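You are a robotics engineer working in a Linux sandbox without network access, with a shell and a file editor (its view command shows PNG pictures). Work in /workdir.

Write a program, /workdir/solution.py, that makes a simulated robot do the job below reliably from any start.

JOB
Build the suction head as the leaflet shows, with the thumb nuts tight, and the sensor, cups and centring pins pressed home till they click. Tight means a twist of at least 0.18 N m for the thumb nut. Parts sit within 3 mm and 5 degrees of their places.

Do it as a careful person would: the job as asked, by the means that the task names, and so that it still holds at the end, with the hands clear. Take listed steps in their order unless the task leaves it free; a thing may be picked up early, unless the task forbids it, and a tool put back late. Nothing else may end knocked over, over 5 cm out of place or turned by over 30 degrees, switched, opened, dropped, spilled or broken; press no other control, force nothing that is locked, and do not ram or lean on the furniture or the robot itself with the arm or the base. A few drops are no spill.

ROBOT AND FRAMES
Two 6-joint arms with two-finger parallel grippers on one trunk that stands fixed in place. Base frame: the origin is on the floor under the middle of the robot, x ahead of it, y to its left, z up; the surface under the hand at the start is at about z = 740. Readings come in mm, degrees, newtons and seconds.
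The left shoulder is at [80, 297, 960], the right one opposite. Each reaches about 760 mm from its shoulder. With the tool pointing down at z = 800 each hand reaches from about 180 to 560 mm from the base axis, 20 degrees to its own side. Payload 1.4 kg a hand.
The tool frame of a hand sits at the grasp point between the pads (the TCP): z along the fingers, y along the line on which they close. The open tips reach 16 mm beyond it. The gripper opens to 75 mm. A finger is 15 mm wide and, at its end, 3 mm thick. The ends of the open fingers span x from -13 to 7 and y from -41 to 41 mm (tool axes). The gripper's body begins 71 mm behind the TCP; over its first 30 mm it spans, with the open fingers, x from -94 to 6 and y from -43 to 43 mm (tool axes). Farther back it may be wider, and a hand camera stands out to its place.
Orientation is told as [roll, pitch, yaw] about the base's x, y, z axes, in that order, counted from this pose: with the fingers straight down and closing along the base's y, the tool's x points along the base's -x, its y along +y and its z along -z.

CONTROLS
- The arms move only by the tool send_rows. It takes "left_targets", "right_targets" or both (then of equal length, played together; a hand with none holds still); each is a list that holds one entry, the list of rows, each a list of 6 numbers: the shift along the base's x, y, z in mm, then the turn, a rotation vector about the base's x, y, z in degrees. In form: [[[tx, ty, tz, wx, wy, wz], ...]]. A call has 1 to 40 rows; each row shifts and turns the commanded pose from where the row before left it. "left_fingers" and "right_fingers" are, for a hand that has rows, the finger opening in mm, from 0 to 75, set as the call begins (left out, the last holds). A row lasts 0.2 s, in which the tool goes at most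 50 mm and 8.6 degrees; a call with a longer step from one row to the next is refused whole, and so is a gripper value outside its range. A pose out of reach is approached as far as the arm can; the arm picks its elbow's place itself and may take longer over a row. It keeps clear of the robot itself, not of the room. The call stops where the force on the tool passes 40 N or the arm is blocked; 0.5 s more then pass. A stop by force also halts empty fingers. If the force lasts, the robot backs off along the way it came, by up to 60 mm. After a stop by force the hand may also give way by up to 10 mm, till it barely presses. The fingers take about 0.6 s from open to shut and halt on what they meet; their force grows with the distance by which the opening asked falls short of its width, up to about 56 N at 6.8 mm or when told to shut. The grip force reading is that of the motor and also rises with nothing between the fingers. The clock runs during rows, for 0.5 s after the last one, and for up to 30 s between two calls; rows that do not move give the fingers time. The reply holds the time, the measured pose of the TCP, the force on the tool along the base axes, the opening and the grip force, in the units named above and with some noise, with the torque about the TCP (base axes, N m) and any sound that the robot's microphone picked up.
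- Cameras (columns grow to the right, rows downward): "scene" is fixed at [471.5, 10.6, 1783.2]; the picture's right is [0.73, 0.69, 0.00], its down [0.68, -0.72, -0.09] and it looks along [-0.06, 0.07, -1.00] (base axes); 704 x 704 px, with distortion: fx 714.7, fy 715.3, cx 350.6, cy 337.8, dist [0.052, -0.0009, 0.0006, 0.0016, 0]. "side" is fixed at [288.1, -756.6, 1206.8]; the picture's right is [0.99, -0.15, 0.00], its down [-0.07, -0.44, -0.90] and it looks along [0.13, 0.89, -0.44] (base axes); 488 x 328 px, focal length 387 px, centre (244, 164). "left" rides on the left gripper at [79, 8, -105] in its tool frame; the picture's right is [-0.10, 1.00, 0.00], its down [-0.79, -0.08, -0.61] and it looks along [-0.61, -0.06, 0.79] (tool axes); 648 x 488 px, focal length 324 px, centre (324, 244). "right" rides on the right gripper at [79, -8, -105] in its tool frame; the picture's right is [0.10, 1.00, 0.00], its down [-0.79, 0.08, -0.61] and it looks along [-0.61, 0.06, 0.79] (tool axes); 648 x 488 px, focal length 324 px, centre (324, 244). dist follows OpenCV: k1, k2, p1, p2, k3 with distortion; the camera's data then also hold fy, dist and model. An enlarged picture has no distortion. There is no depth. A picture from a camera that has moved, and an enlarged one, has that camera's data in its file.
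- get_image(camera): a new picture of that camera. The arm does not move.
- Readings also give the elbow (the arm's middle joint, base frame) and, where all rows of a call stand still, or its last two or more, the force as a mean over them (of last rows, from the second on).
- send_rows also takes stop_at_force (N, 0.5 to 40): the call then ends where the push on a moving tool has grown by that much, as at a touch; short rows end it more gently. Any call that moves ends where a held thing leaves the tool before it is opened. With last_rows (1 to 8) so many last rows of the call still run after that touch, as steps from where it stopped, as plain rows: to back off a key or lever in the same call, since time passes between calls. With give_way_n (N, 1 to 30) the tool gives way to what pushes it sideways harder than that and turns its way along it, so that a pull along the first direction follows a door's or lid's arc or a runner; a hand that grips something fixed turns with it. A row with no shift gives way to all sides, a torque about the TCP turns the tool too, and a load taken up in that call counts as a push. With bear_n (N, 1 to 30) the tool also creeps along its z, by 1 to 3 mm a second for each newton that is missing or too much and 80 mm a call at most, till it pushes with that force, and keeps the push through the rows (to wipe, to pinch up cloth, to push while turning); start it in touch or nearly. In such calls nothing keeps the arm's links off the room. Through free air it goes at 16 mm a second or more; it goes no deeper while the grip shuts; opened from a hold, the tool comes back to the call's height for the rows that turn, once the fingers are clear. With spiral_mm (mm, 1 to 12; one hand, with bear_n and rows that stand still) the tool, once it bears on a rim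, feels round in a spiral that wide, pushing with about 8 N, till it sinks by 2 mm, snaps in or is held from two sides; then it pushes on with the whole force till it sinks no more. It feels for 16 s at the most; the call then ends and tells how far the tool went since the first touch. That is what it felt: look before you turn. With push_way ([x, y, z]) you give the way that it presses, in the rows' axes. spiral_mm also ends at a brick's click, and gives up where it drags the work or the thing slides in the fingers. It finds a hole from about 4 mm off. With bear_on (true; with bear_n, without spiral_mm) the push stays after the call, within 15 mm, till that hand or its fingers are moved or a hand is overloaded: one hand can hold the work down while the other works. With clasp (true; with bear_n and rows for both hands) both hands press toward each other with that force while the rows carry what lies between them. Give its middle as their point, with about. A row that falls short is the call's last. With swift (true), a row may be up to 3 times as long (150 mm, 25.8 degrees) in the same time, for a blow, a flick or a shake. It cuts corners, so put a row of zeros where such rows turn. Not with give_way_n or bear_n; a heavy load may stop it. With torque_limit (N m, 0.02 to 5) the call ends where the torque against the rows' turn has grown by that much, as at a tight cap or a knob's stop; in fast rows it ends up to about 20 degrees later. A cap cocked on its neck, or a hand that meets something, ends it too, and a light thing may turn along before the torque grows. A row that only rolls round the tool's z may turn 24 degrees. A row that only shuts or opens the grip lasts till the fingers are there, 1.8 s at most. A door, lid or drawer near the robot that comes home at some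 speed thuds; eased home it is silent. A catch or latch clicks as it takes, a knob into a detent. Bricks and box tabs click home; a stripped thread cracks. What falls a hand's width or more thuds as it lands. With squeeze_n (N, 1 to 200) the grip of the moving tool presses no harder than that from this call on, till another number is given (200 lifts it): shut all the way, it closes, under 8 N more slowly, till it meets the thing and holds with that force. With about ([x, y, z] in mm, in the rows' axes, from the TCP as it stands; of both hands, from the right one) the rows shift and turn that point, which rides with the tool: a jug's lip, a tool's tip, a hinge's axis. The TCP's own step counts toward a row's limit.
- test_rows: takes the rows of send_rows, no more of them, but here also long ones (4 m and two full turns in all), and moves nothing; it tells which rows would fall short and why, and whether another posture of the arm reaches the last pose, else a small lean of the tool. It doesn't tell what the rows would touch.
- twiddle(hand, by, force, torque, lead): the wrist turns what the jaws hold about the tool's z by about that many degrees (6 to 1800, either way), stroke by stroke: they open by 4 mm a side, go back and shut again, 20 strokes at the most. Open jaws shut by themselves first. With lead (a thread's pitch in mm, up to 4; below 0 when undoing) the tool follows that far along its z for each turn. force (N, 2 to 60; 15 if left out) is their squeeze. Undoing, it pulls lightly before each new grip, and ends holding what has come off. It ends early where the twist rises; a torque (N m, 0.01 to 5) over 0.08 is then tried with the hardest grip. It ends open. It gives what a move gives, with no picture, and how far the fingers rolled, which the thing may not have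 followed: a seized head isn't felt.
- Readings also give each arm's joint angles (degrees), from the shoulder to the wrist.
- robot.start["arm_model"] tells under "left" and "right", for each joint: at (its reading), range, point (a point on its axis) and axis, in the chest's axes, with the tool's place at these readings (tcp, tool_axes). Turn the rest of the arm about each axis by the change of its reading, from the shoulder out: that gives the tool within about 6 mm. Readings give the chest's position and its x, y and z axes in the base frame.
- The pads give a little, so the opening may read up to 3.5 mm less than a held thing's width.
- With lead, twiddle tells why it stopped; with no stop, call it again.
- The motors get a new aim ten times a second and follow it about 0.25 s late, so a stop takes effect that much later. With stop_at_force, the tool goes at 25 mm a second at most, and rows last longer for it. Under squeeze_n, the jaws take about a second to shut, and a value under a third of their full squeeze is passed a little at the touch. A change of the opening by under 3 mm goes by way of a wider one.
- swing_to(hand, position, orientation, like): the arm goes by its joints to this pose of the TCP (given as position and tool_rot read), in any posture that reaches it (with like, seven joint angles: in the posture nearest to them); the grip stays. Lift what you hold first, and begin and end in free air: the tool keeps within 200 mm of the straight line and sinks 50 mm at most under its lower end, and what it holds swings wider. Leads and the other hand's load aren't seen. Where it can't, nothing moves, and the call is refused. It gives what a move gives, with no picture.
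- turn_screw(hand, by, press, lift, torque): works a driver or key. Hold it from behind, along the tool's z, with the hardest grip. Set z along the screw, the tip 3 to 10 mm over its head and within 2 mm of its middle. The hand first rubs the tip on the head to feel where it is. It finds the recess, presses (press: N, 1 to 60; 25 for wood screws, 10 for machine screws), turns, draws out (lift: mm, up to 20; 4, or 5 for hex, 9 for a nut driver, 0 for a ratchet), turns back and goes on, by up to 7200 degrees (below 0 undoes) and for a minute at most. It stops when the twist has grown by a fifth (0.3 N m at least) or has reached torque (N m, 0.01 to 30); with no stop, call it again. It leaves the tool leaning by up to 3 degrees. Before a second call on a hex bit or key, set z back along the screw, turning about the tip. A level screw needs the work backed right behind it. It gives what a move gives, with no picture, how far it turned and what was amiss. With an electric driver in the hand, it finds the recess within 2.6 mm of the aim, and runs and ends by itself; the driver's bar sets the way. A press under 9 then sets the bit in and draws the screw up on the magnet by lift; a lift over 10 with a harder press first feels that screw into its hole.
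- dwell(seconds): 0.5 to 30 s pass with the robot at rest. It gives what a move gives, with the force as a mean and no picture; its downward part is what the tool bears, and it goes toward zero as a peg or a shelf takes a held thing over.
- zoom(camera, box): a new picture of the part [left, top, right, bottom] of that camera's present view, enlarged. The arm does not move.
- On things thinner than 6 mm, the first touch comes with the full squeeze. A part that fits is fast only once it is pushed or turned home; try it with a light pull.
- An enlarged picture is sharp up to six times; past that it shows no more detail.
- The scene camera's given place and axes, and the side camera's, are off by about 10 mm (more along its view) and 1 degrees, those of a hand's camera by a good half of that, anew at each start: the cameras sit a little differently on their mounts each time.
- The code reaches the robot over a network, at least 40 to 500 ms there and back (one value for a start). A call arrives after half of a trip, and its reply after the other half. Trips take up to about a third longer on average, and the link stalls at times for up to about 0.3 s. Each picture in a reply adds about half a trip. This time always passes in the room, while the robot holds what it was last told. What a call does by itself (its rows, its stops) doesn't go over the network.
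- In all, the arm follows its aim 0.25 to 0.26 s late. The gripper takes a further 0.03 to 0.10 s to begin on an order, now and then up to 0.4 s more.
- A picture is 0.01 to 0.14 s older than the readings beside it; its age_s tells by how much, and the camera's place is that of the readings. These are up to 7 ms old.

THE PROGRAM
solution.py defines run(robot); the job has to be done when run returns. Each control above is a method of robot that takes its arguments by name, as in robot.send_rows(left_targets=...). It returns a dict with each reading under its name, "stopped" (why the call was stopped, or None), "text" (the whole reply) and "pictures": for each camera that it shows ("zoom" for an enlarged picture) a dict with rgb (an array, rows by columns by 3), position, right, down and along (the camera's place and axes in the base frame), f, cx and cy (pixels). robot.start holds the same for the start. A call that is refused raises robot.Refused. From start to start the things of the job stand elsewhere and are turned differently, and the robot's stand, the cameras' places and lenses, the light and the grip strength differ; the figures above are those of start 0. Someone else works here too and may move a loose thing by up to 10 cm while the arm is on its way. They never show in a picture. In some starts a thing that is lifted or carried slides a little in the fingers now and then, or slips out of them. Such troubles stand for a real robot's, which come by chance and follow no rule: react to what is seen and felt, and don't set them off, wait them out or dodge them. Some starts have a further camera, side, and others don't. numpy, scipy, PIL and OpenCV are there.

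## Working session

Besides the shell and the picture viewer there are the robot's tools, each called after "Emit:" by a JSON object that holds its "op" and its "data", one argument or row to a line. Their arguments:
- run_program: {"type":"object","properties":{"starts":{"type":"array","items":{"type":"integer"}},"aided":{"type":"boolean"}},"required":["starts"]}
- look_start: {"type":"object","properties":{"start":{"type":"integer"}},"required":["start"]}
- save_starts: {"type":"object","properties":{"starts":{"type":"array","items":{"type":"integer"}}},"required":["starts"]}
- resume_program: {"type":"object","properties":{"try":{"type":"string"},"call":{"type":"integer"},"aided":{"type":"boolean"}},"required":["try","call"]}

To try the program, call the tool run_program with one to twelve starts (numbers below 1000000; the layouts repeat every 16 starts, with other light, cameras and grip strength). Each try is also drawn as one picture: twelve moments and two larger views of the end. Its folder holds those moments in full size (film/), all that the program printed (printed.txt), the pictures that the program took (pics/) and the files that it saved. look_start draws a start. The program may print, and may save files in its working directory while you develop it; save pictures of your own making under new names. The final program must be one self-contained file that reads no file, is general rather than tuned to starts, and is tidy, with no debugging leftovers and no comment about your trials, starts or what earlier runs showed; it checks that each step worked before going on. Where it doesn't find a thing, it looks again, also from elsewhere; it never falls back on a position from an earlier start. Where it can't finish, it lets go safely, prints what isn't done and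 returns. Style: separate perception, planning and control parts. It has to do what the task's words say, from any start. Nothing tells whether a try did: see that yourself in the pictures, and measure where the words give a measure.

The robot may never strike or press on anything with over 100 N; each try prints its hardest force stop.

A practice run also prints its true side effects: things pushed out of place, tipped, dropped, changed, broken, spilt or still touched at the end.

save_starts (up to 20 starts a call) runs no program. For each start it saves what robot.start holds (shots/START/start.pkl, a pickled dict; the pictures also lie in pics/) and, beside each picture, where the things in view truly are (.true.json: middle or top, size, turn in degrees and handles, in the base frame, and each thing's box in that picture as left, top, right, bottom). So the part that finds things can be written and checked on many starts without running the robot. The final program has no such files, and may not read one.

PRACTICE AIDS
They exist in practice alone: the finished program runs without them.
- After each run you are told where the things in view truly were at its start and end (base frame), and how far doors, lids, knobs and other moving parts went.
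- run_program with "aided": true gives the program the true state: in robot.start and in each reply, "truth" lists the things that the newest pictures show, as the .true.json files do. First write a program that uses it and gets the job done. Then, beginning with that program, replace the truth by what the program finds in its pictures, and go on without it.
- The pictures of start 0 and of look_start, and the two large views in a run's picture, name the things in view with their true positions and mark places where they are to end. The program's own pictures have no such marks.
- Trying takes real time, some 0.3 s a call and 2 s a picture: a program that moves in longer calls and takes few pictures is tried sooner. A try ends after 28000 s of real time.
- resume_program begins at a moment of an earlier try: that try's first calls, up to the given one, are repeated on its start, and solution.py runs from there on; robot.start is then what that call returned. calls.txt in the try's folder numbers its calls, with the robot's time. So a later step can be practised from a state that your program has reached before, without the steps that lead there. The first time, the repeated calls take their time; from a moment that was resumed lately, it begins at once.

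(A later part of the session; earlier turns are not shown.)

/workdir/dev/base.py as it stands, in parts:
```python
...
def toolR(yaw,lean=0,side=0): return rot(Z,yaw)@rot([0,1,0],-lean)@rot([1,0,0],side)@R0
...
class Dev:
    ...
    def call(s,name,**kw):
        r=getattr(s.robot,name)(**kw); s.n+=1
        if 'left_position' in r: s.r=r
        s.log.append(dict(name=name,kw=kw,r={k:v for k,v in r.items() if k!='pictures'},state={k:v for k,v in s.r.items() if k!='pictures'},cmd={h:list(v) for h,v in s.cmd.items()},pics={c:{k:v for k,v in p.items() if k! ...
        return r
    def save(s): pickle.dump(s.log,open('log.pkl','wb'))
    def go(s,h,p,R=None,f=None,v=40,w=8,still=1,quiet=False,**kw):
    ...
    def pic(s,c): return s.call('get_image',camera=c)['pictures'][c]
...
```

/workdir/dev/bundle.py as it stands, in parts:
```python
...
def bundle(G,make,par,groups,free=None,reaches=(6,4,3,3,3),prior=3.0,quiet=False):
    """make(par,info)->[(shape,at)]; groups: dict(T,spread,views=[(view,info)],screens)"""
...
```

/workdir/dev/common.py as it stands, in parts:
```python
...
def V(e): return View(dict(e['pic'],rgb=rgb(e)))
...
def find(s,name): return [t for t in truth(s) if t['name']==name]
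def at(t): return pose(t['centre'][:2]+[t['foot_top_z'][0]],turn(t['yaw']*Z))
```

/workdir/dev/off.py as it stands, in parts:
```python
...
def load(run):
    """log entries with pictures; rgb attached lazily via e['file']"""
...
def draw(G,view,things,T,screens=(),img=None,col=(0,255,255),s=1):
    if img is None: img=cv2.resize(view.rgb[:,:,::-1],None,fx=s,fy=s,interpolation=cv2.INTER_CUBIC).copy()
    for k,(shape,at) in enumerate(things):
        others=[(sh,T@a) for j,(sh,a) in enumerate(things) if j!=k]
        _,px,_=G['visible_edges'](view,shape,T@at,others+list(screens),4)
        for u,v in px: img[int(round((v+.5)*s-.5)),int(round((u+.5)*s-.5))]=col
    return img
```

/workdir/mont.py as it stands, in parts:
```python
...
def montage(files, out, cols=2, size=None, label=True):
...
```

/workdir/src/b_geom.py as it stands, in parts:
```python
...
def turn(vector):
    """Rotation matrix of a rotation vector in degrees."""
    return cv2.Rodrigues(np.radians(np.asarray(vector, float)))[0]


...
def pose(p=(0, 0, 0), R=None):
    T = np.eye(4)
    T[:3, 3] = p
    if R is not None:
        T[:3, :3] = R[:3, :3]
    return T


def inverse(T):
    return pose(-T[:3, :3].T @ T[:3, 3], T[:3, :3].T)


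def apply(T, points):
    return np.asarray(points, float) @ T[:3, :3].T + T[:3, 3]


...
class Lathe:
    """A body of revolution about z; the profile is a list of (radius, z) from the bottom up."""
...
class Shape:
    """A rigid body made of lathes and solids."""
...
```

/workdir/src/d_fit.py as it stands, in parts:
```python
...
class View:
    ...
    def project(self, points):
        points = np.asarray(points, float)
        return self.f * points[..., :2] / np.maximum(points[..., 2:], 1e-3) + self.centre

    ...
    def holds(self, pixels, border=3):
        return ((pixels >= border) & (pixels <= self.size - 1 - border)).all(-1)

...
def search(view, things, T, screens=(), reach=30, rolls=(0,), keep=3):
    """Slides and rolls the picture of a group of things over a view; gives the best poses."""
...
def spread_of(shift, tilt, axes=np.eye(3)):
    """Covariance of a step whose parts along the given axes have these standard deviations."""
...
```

View /workdir/v/a.png

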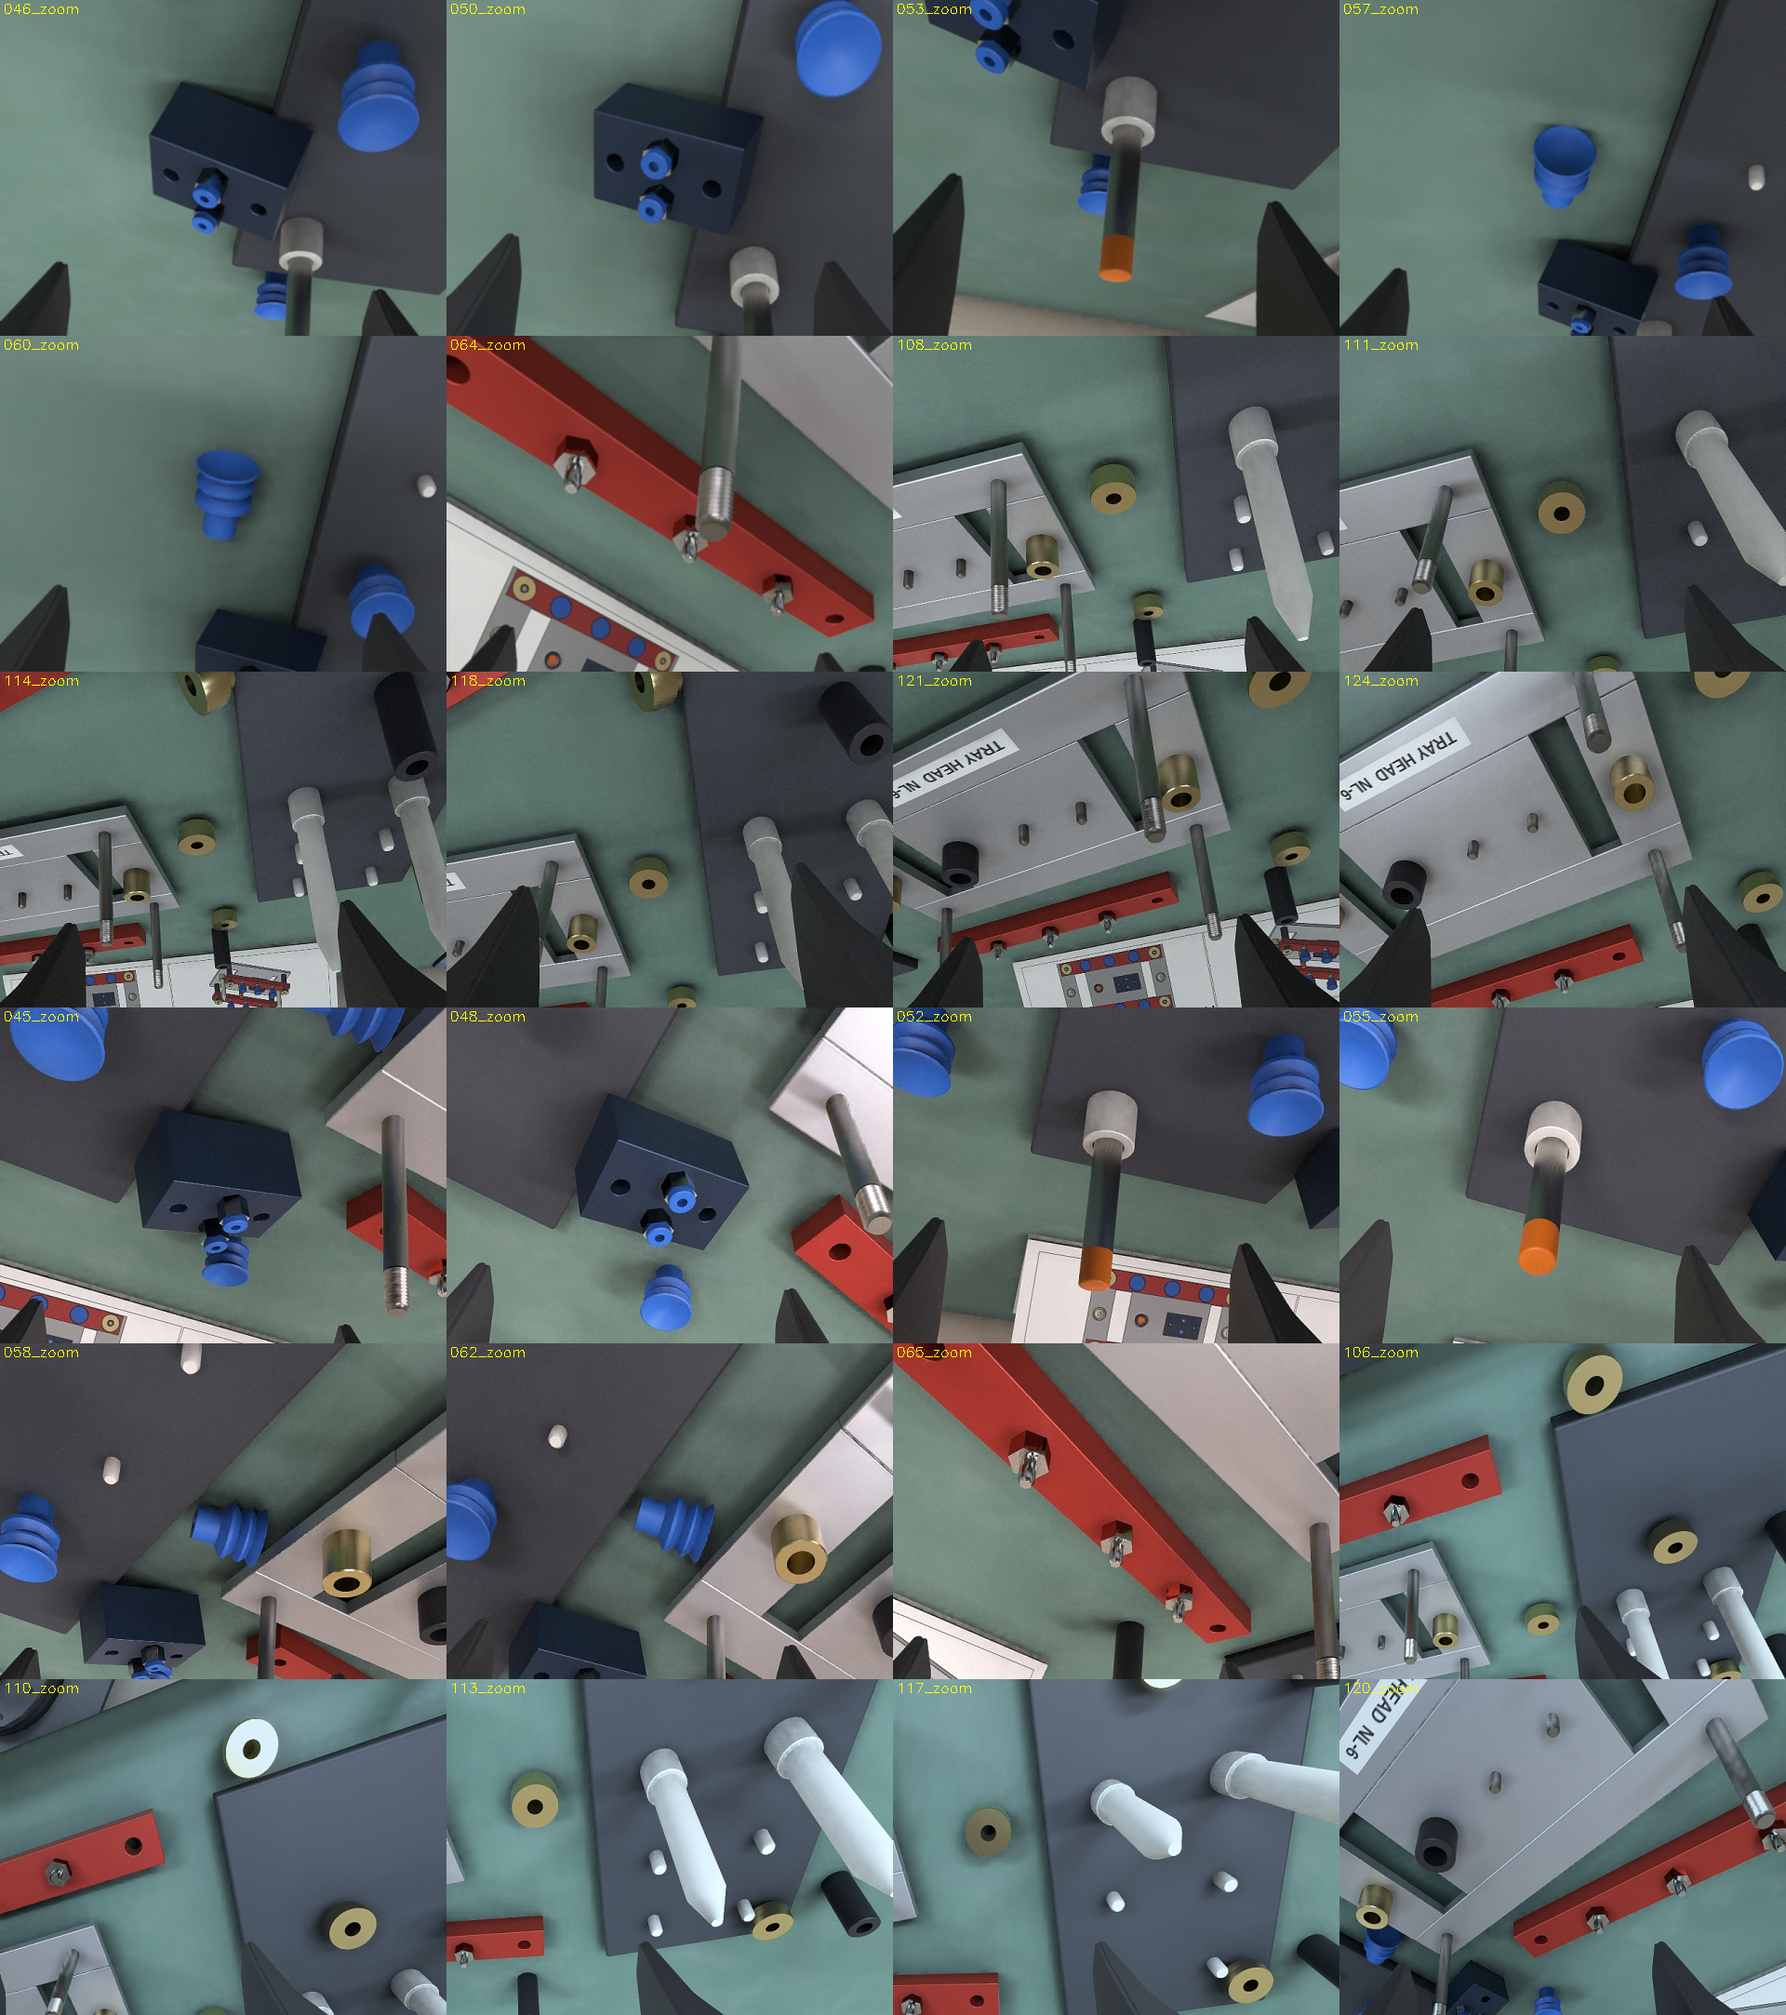

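```bash
cd /workdir/dev; cat > m_parts.py <<'E'
from common import *
def cup(p,i=None):
    return [(Shape(Lathe([(p['rn'],0),(p['rn'],p['zn']),(p['r1'],p['z1']),(p['w1'],p['y1']),(p['r2'],p['z2']),(p['w2'],p['y2']),(12,27.2),(12,28)],smooth=(1,3,5,6))),np.eye(4))]
def nut(p,i=None):
    return [(Shape(Lathe([(p['rh'],0),(p['rh'],p['zh']),(13,p['zh']),(13,17)],rings=[(p['ri'],17),(p['ri'],0)])),np.eye(4))]
def sleeve(p,i=None):
    return [(Shape(Lathe([(p['r'],0),(p['r'],45)],rings=[(p['ri'],45)])),np.eye(4))]
def sensor(p,i=None):
    return [(Shape(Lathe([(p['r'],0),(p['r'],p['zc']),(p['r'],81.3),(p['r']-.7,82)],smooth=(2,)),Lathe([(p['hr'],0),(p['hr'],p['hh'])],rings=[(p['hi'],p['hh'])])),np.eye(4))]
def block(p,i=None):
    return [(Shape(box((-28,28),(-18,18),(0,p['h'])),*[Lathe([(p['hr'],p['h']-.01),(p['hr'],p['h'])],(x*p['hx'],0,0)) for x in(-1,1)],*[Lathe([(p['fr'],p['fz']),(p['fr'],41)],(0,y*p['fy'],0),rings=[(p['fi'],41)]) for y in(-1,1)],*[Lathe([(5.5,p['h']),(5.5,37)],(0,y*9,0),drawn=False) for y in(-1,1)]),np.eye(4))]
def rail(p,i=None):
    return [(Shape(box((-115,115),(-14,14),(0,p['h'])),*[Lathe([(p['hr'],p['h']-.01),(p['hr'],p['h'])],(x*p['hx'],0,0)) for x in(-1,1)],*[Lathe([(p['xr'],p['h']),(p['xr'],p['xz']),(p['br'],p['xz']),(p['br'],32),(p['br']-.7,33)],(x*p['bx'],0,0),smooth=(2,3)) for x in(-1,0,1)]),np.eye(4))]
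M={'suction cup':(cup,dict(rn=6,zn=9,r1=10,z1=13,w1=7,y1=16.5,r2=10.5,z2=20,w2=7.5,y2=23)),'thumb nut':(nut,dict(rh=8,zh=6,ri=4.2)),'spacer sleeve':(sleeve,dict(r=9,ri=4.5)),
'tray sensor':(sensor,dict(r=6,zc=70,hr=10,hh=20,hi=6.5)),'vacuum block':(block,dict(h=30,hr=3.3,hx=19,fr=4.5,fz=38,fy=9,fi=1.7)),'cup rail':(rail,dict(h=14,hr=4.5,hx=100,xr=8,xz=21,br=3,bx=55))}
runs={s:load(f'004_start{s}') for s in(0,14,15)}
tiles=[]
for name,(make,par) in M.items():
    if len(sys.argv)>1 and sys.argv[1] not in name: continue
    th=make(par); groups=[]
    for s,(L,P) in runs.items():
        for k,e in enumerate(P):
            if e['cam']=='scene' or e['pic']['f']<330: continue
            v=V(e); full=V(P[k-1])
            for t in find(s,name):
                if t['tilt']>3 and name!='vacuum block': continue
                Ws=[at(t)] if t['tilt']<3 else [pose(t['centre'],turn(t['tilt']*turn(a*Z)@X)@turn(t['yaw']*Z))@pose([0,0,-20.5]) for a in range(0,360,45)]
                c=apply(inverse(v.told)@Ws[0],th[0][0].middle)
                if c[2]<50 or not v.holds(v.project(c),10) or c[2]>260: continue
                sp=spread_of(10,3)
                f=max((fit([full],th,T,sp,reach=8) for W in Ws for T in search(full,th,inverse(v.told)@W,reach=35,rolls=(-4,0,4))),key=lambda f:f.support)
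                f=fit([v],th,f.T,sp,reach=10)
                if f.support>.4 and f.count>30: groups.append(dict(T=f.T,spread=sp,views=[(v,0)]))
    print(name,len(groups),end=' ')
    par=bundle(G,make,par,groups,reaches=(10,8,7,6,5,4,3,3,3))
    for g in sorted(groups,key=lambda g:g['T'][2,3])[:5]:
        v=g['views'][0][0]; im=draw(G,v,make(par),g['T'],s=2); u=(v.project(apply(g['T'],th[0][0].middle))*2).astype(int); r=330 if th[0][0].radius>30 else 150
        im=cv2.copyMakeBorder(im,400,400,400,400,0); u=np.clip(u,0,[1296,976]); tiles.append(cv2.resize(im[u[1]+400-r:u[1]+400+r,u[0]+400-r:u[0]+400+r],(330,330),interpolation=cv2.INTER_AREA))
montage(tiles,'/workdir/v/a.png',5)
E
time python3 m_parts.py
```

```text
suction cup 8 support 0.73 rms 0.51 rn=6.79(0.07) zn=9.49(0.25) r1=11.18(0.06) z1=14.02(0.12) w1=6.81(2.01) y1=16.69(2.23) r2=11.18(0.07) z2=21.50(0.13) w2=7.05(1.10) y2=23.44(0.98)
thumb nut 9 support 0.86 rms 0.29 rh=8.68(0.33) zh=4.60(0.23) ri=4.40(0.07)
spacer sleeve 2 support 0.88 rms 0.30 r=8.94(0.15) ri=4.48(0.14)
tray sensor 7 support 0.80 rms 0.42 r=5.86(0.04) zc=67.82(0.12) hr=10.69(0.06) hh=19.45(0.10) hi=6.40(0.07)
vacuum block 6 support 0.77 rms 0.47 h=29.91(0.05) hr=3.44(0.04) hx=19.12(0.05) fr=5.03(0.03) fz=37.77(0.09) fy=9.01(0.05) fi=1.78(0.07)
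cup rail 3 support 0.77 rms 0.49 h=15.47(0.06) hr=4.65(0.08) hx=100.49(0.16) xr=6.88(0.03) xz=23.84(0.09) br=2.78(0.05) bx=55.26(0.08)
real	0m28.240s
user	0m26.622s
sys	0m1.794s
```

View /workdir/v/a.png

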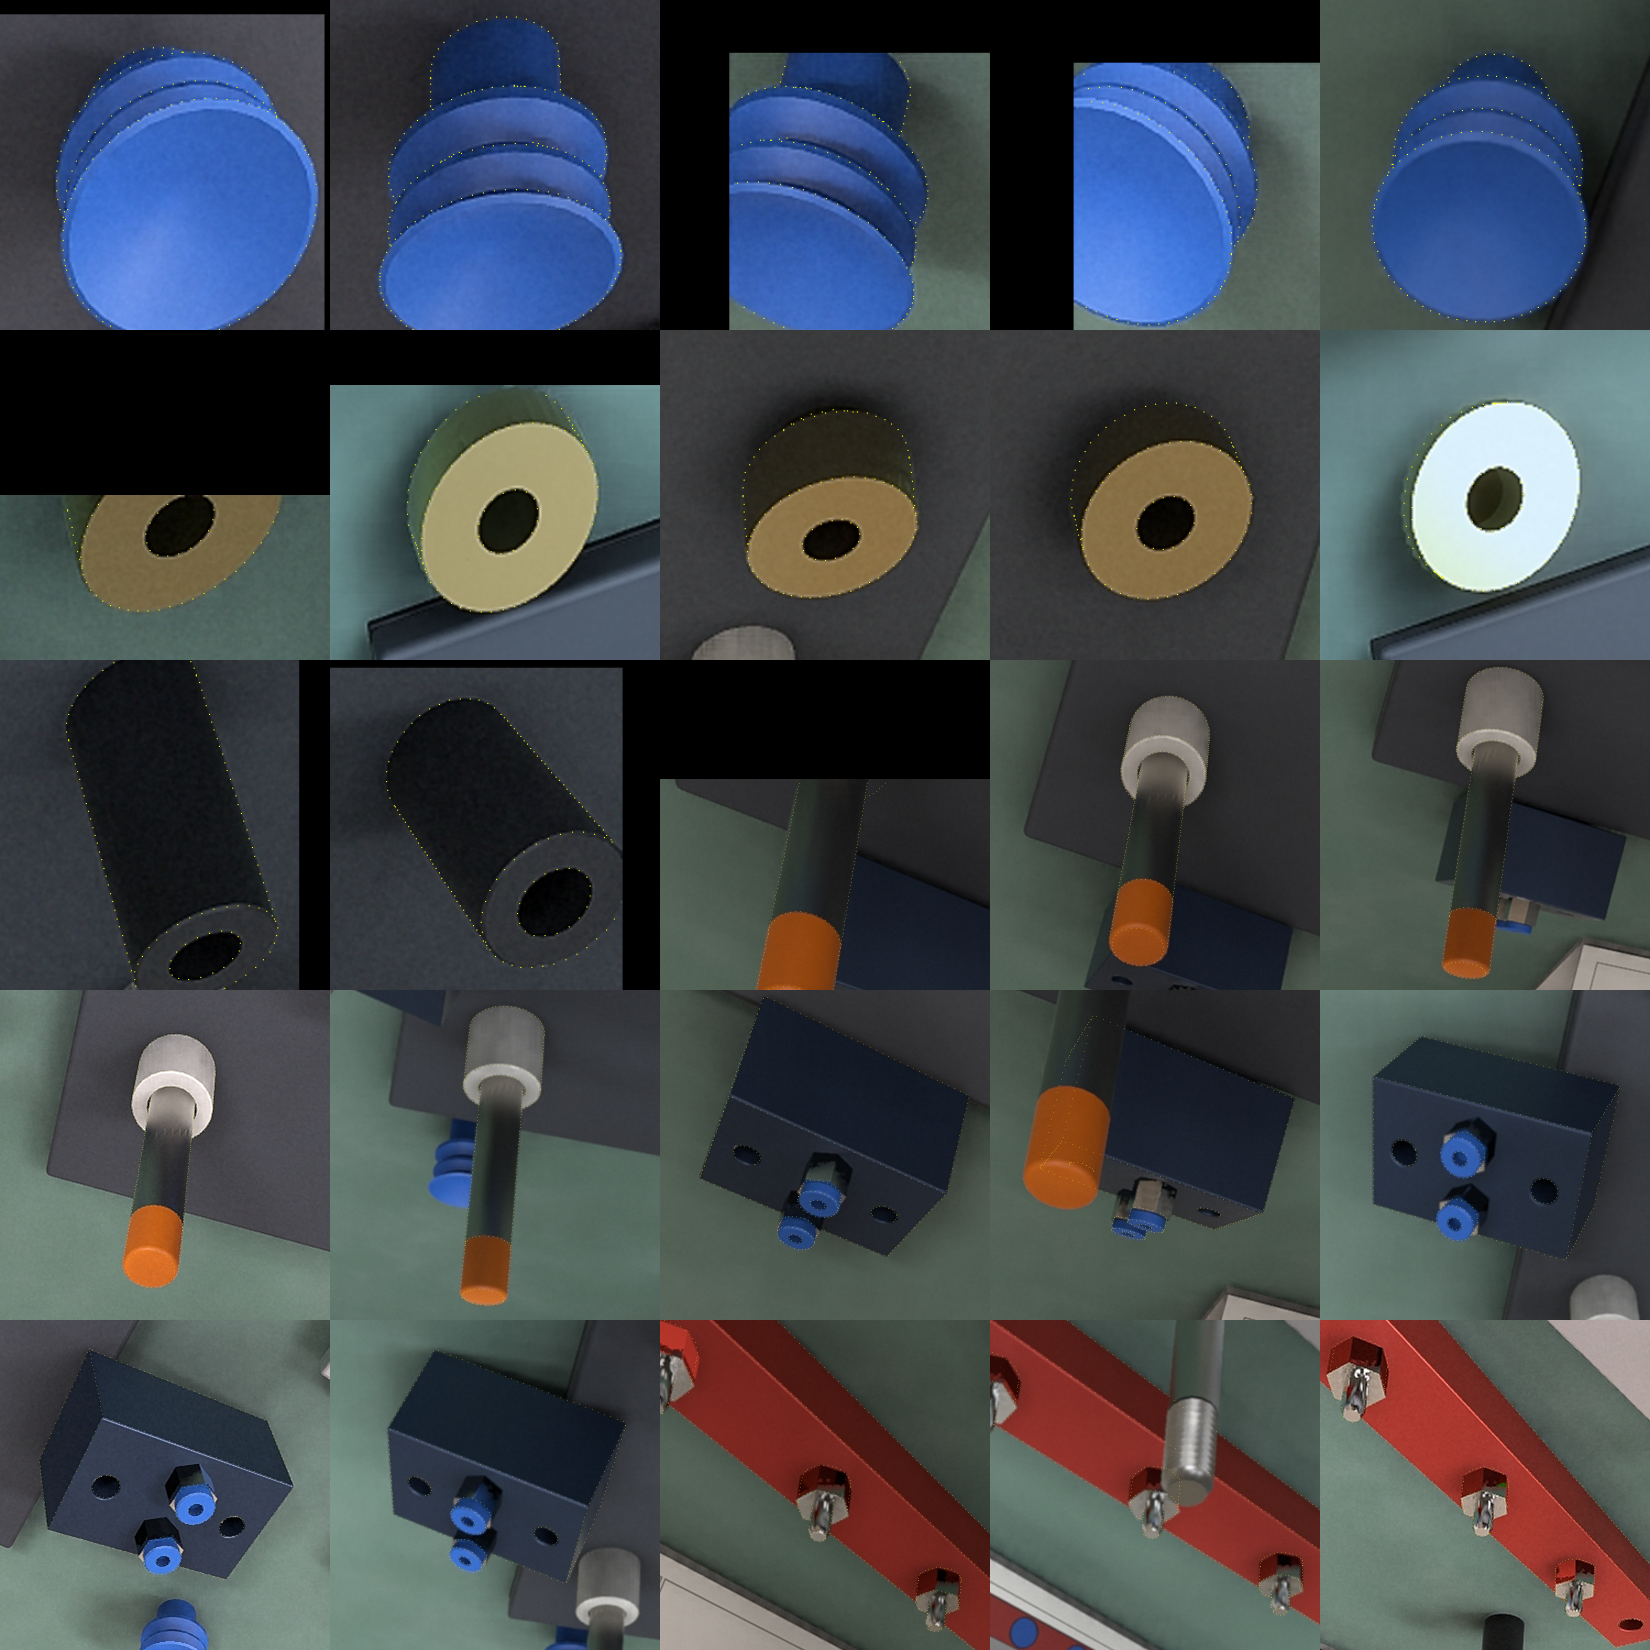

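```bash
cd /workdir
cat > dev/e4.py <<'E'
def run(robot):
    d=Dev(robot)
    d.go('left',[200,450,940],toolR(30),quiet=True); d.go('right',[200,-450,940],toolR(-30),quiet=True)
    sc=d.pic('scene')
    g=np.array([[x,y,740.] for x in range(170,740,20) for y in range(-500,560,20)])-sc['position']
    u=sc['cx']+sc['f']*(g@sc['right'])/(g@sc['along']); v=sc['cy']+sc['f']*(g@sc['down'])/(g@sc['along'])
    for i in range(4):
        for j in range(4):
            l,t=int(i*156.3),int(j*156.3)
            if ((u>l+30)&(u<l+205)&(v>t+30)&(v<t+205)).sum()>8: d.call('zoom',camera='scene',box=[l,t,l+235,t+235])
    d.save()
E
cat dev/base.py dev/e4.py > solution.py
```

```text
(no output)
```

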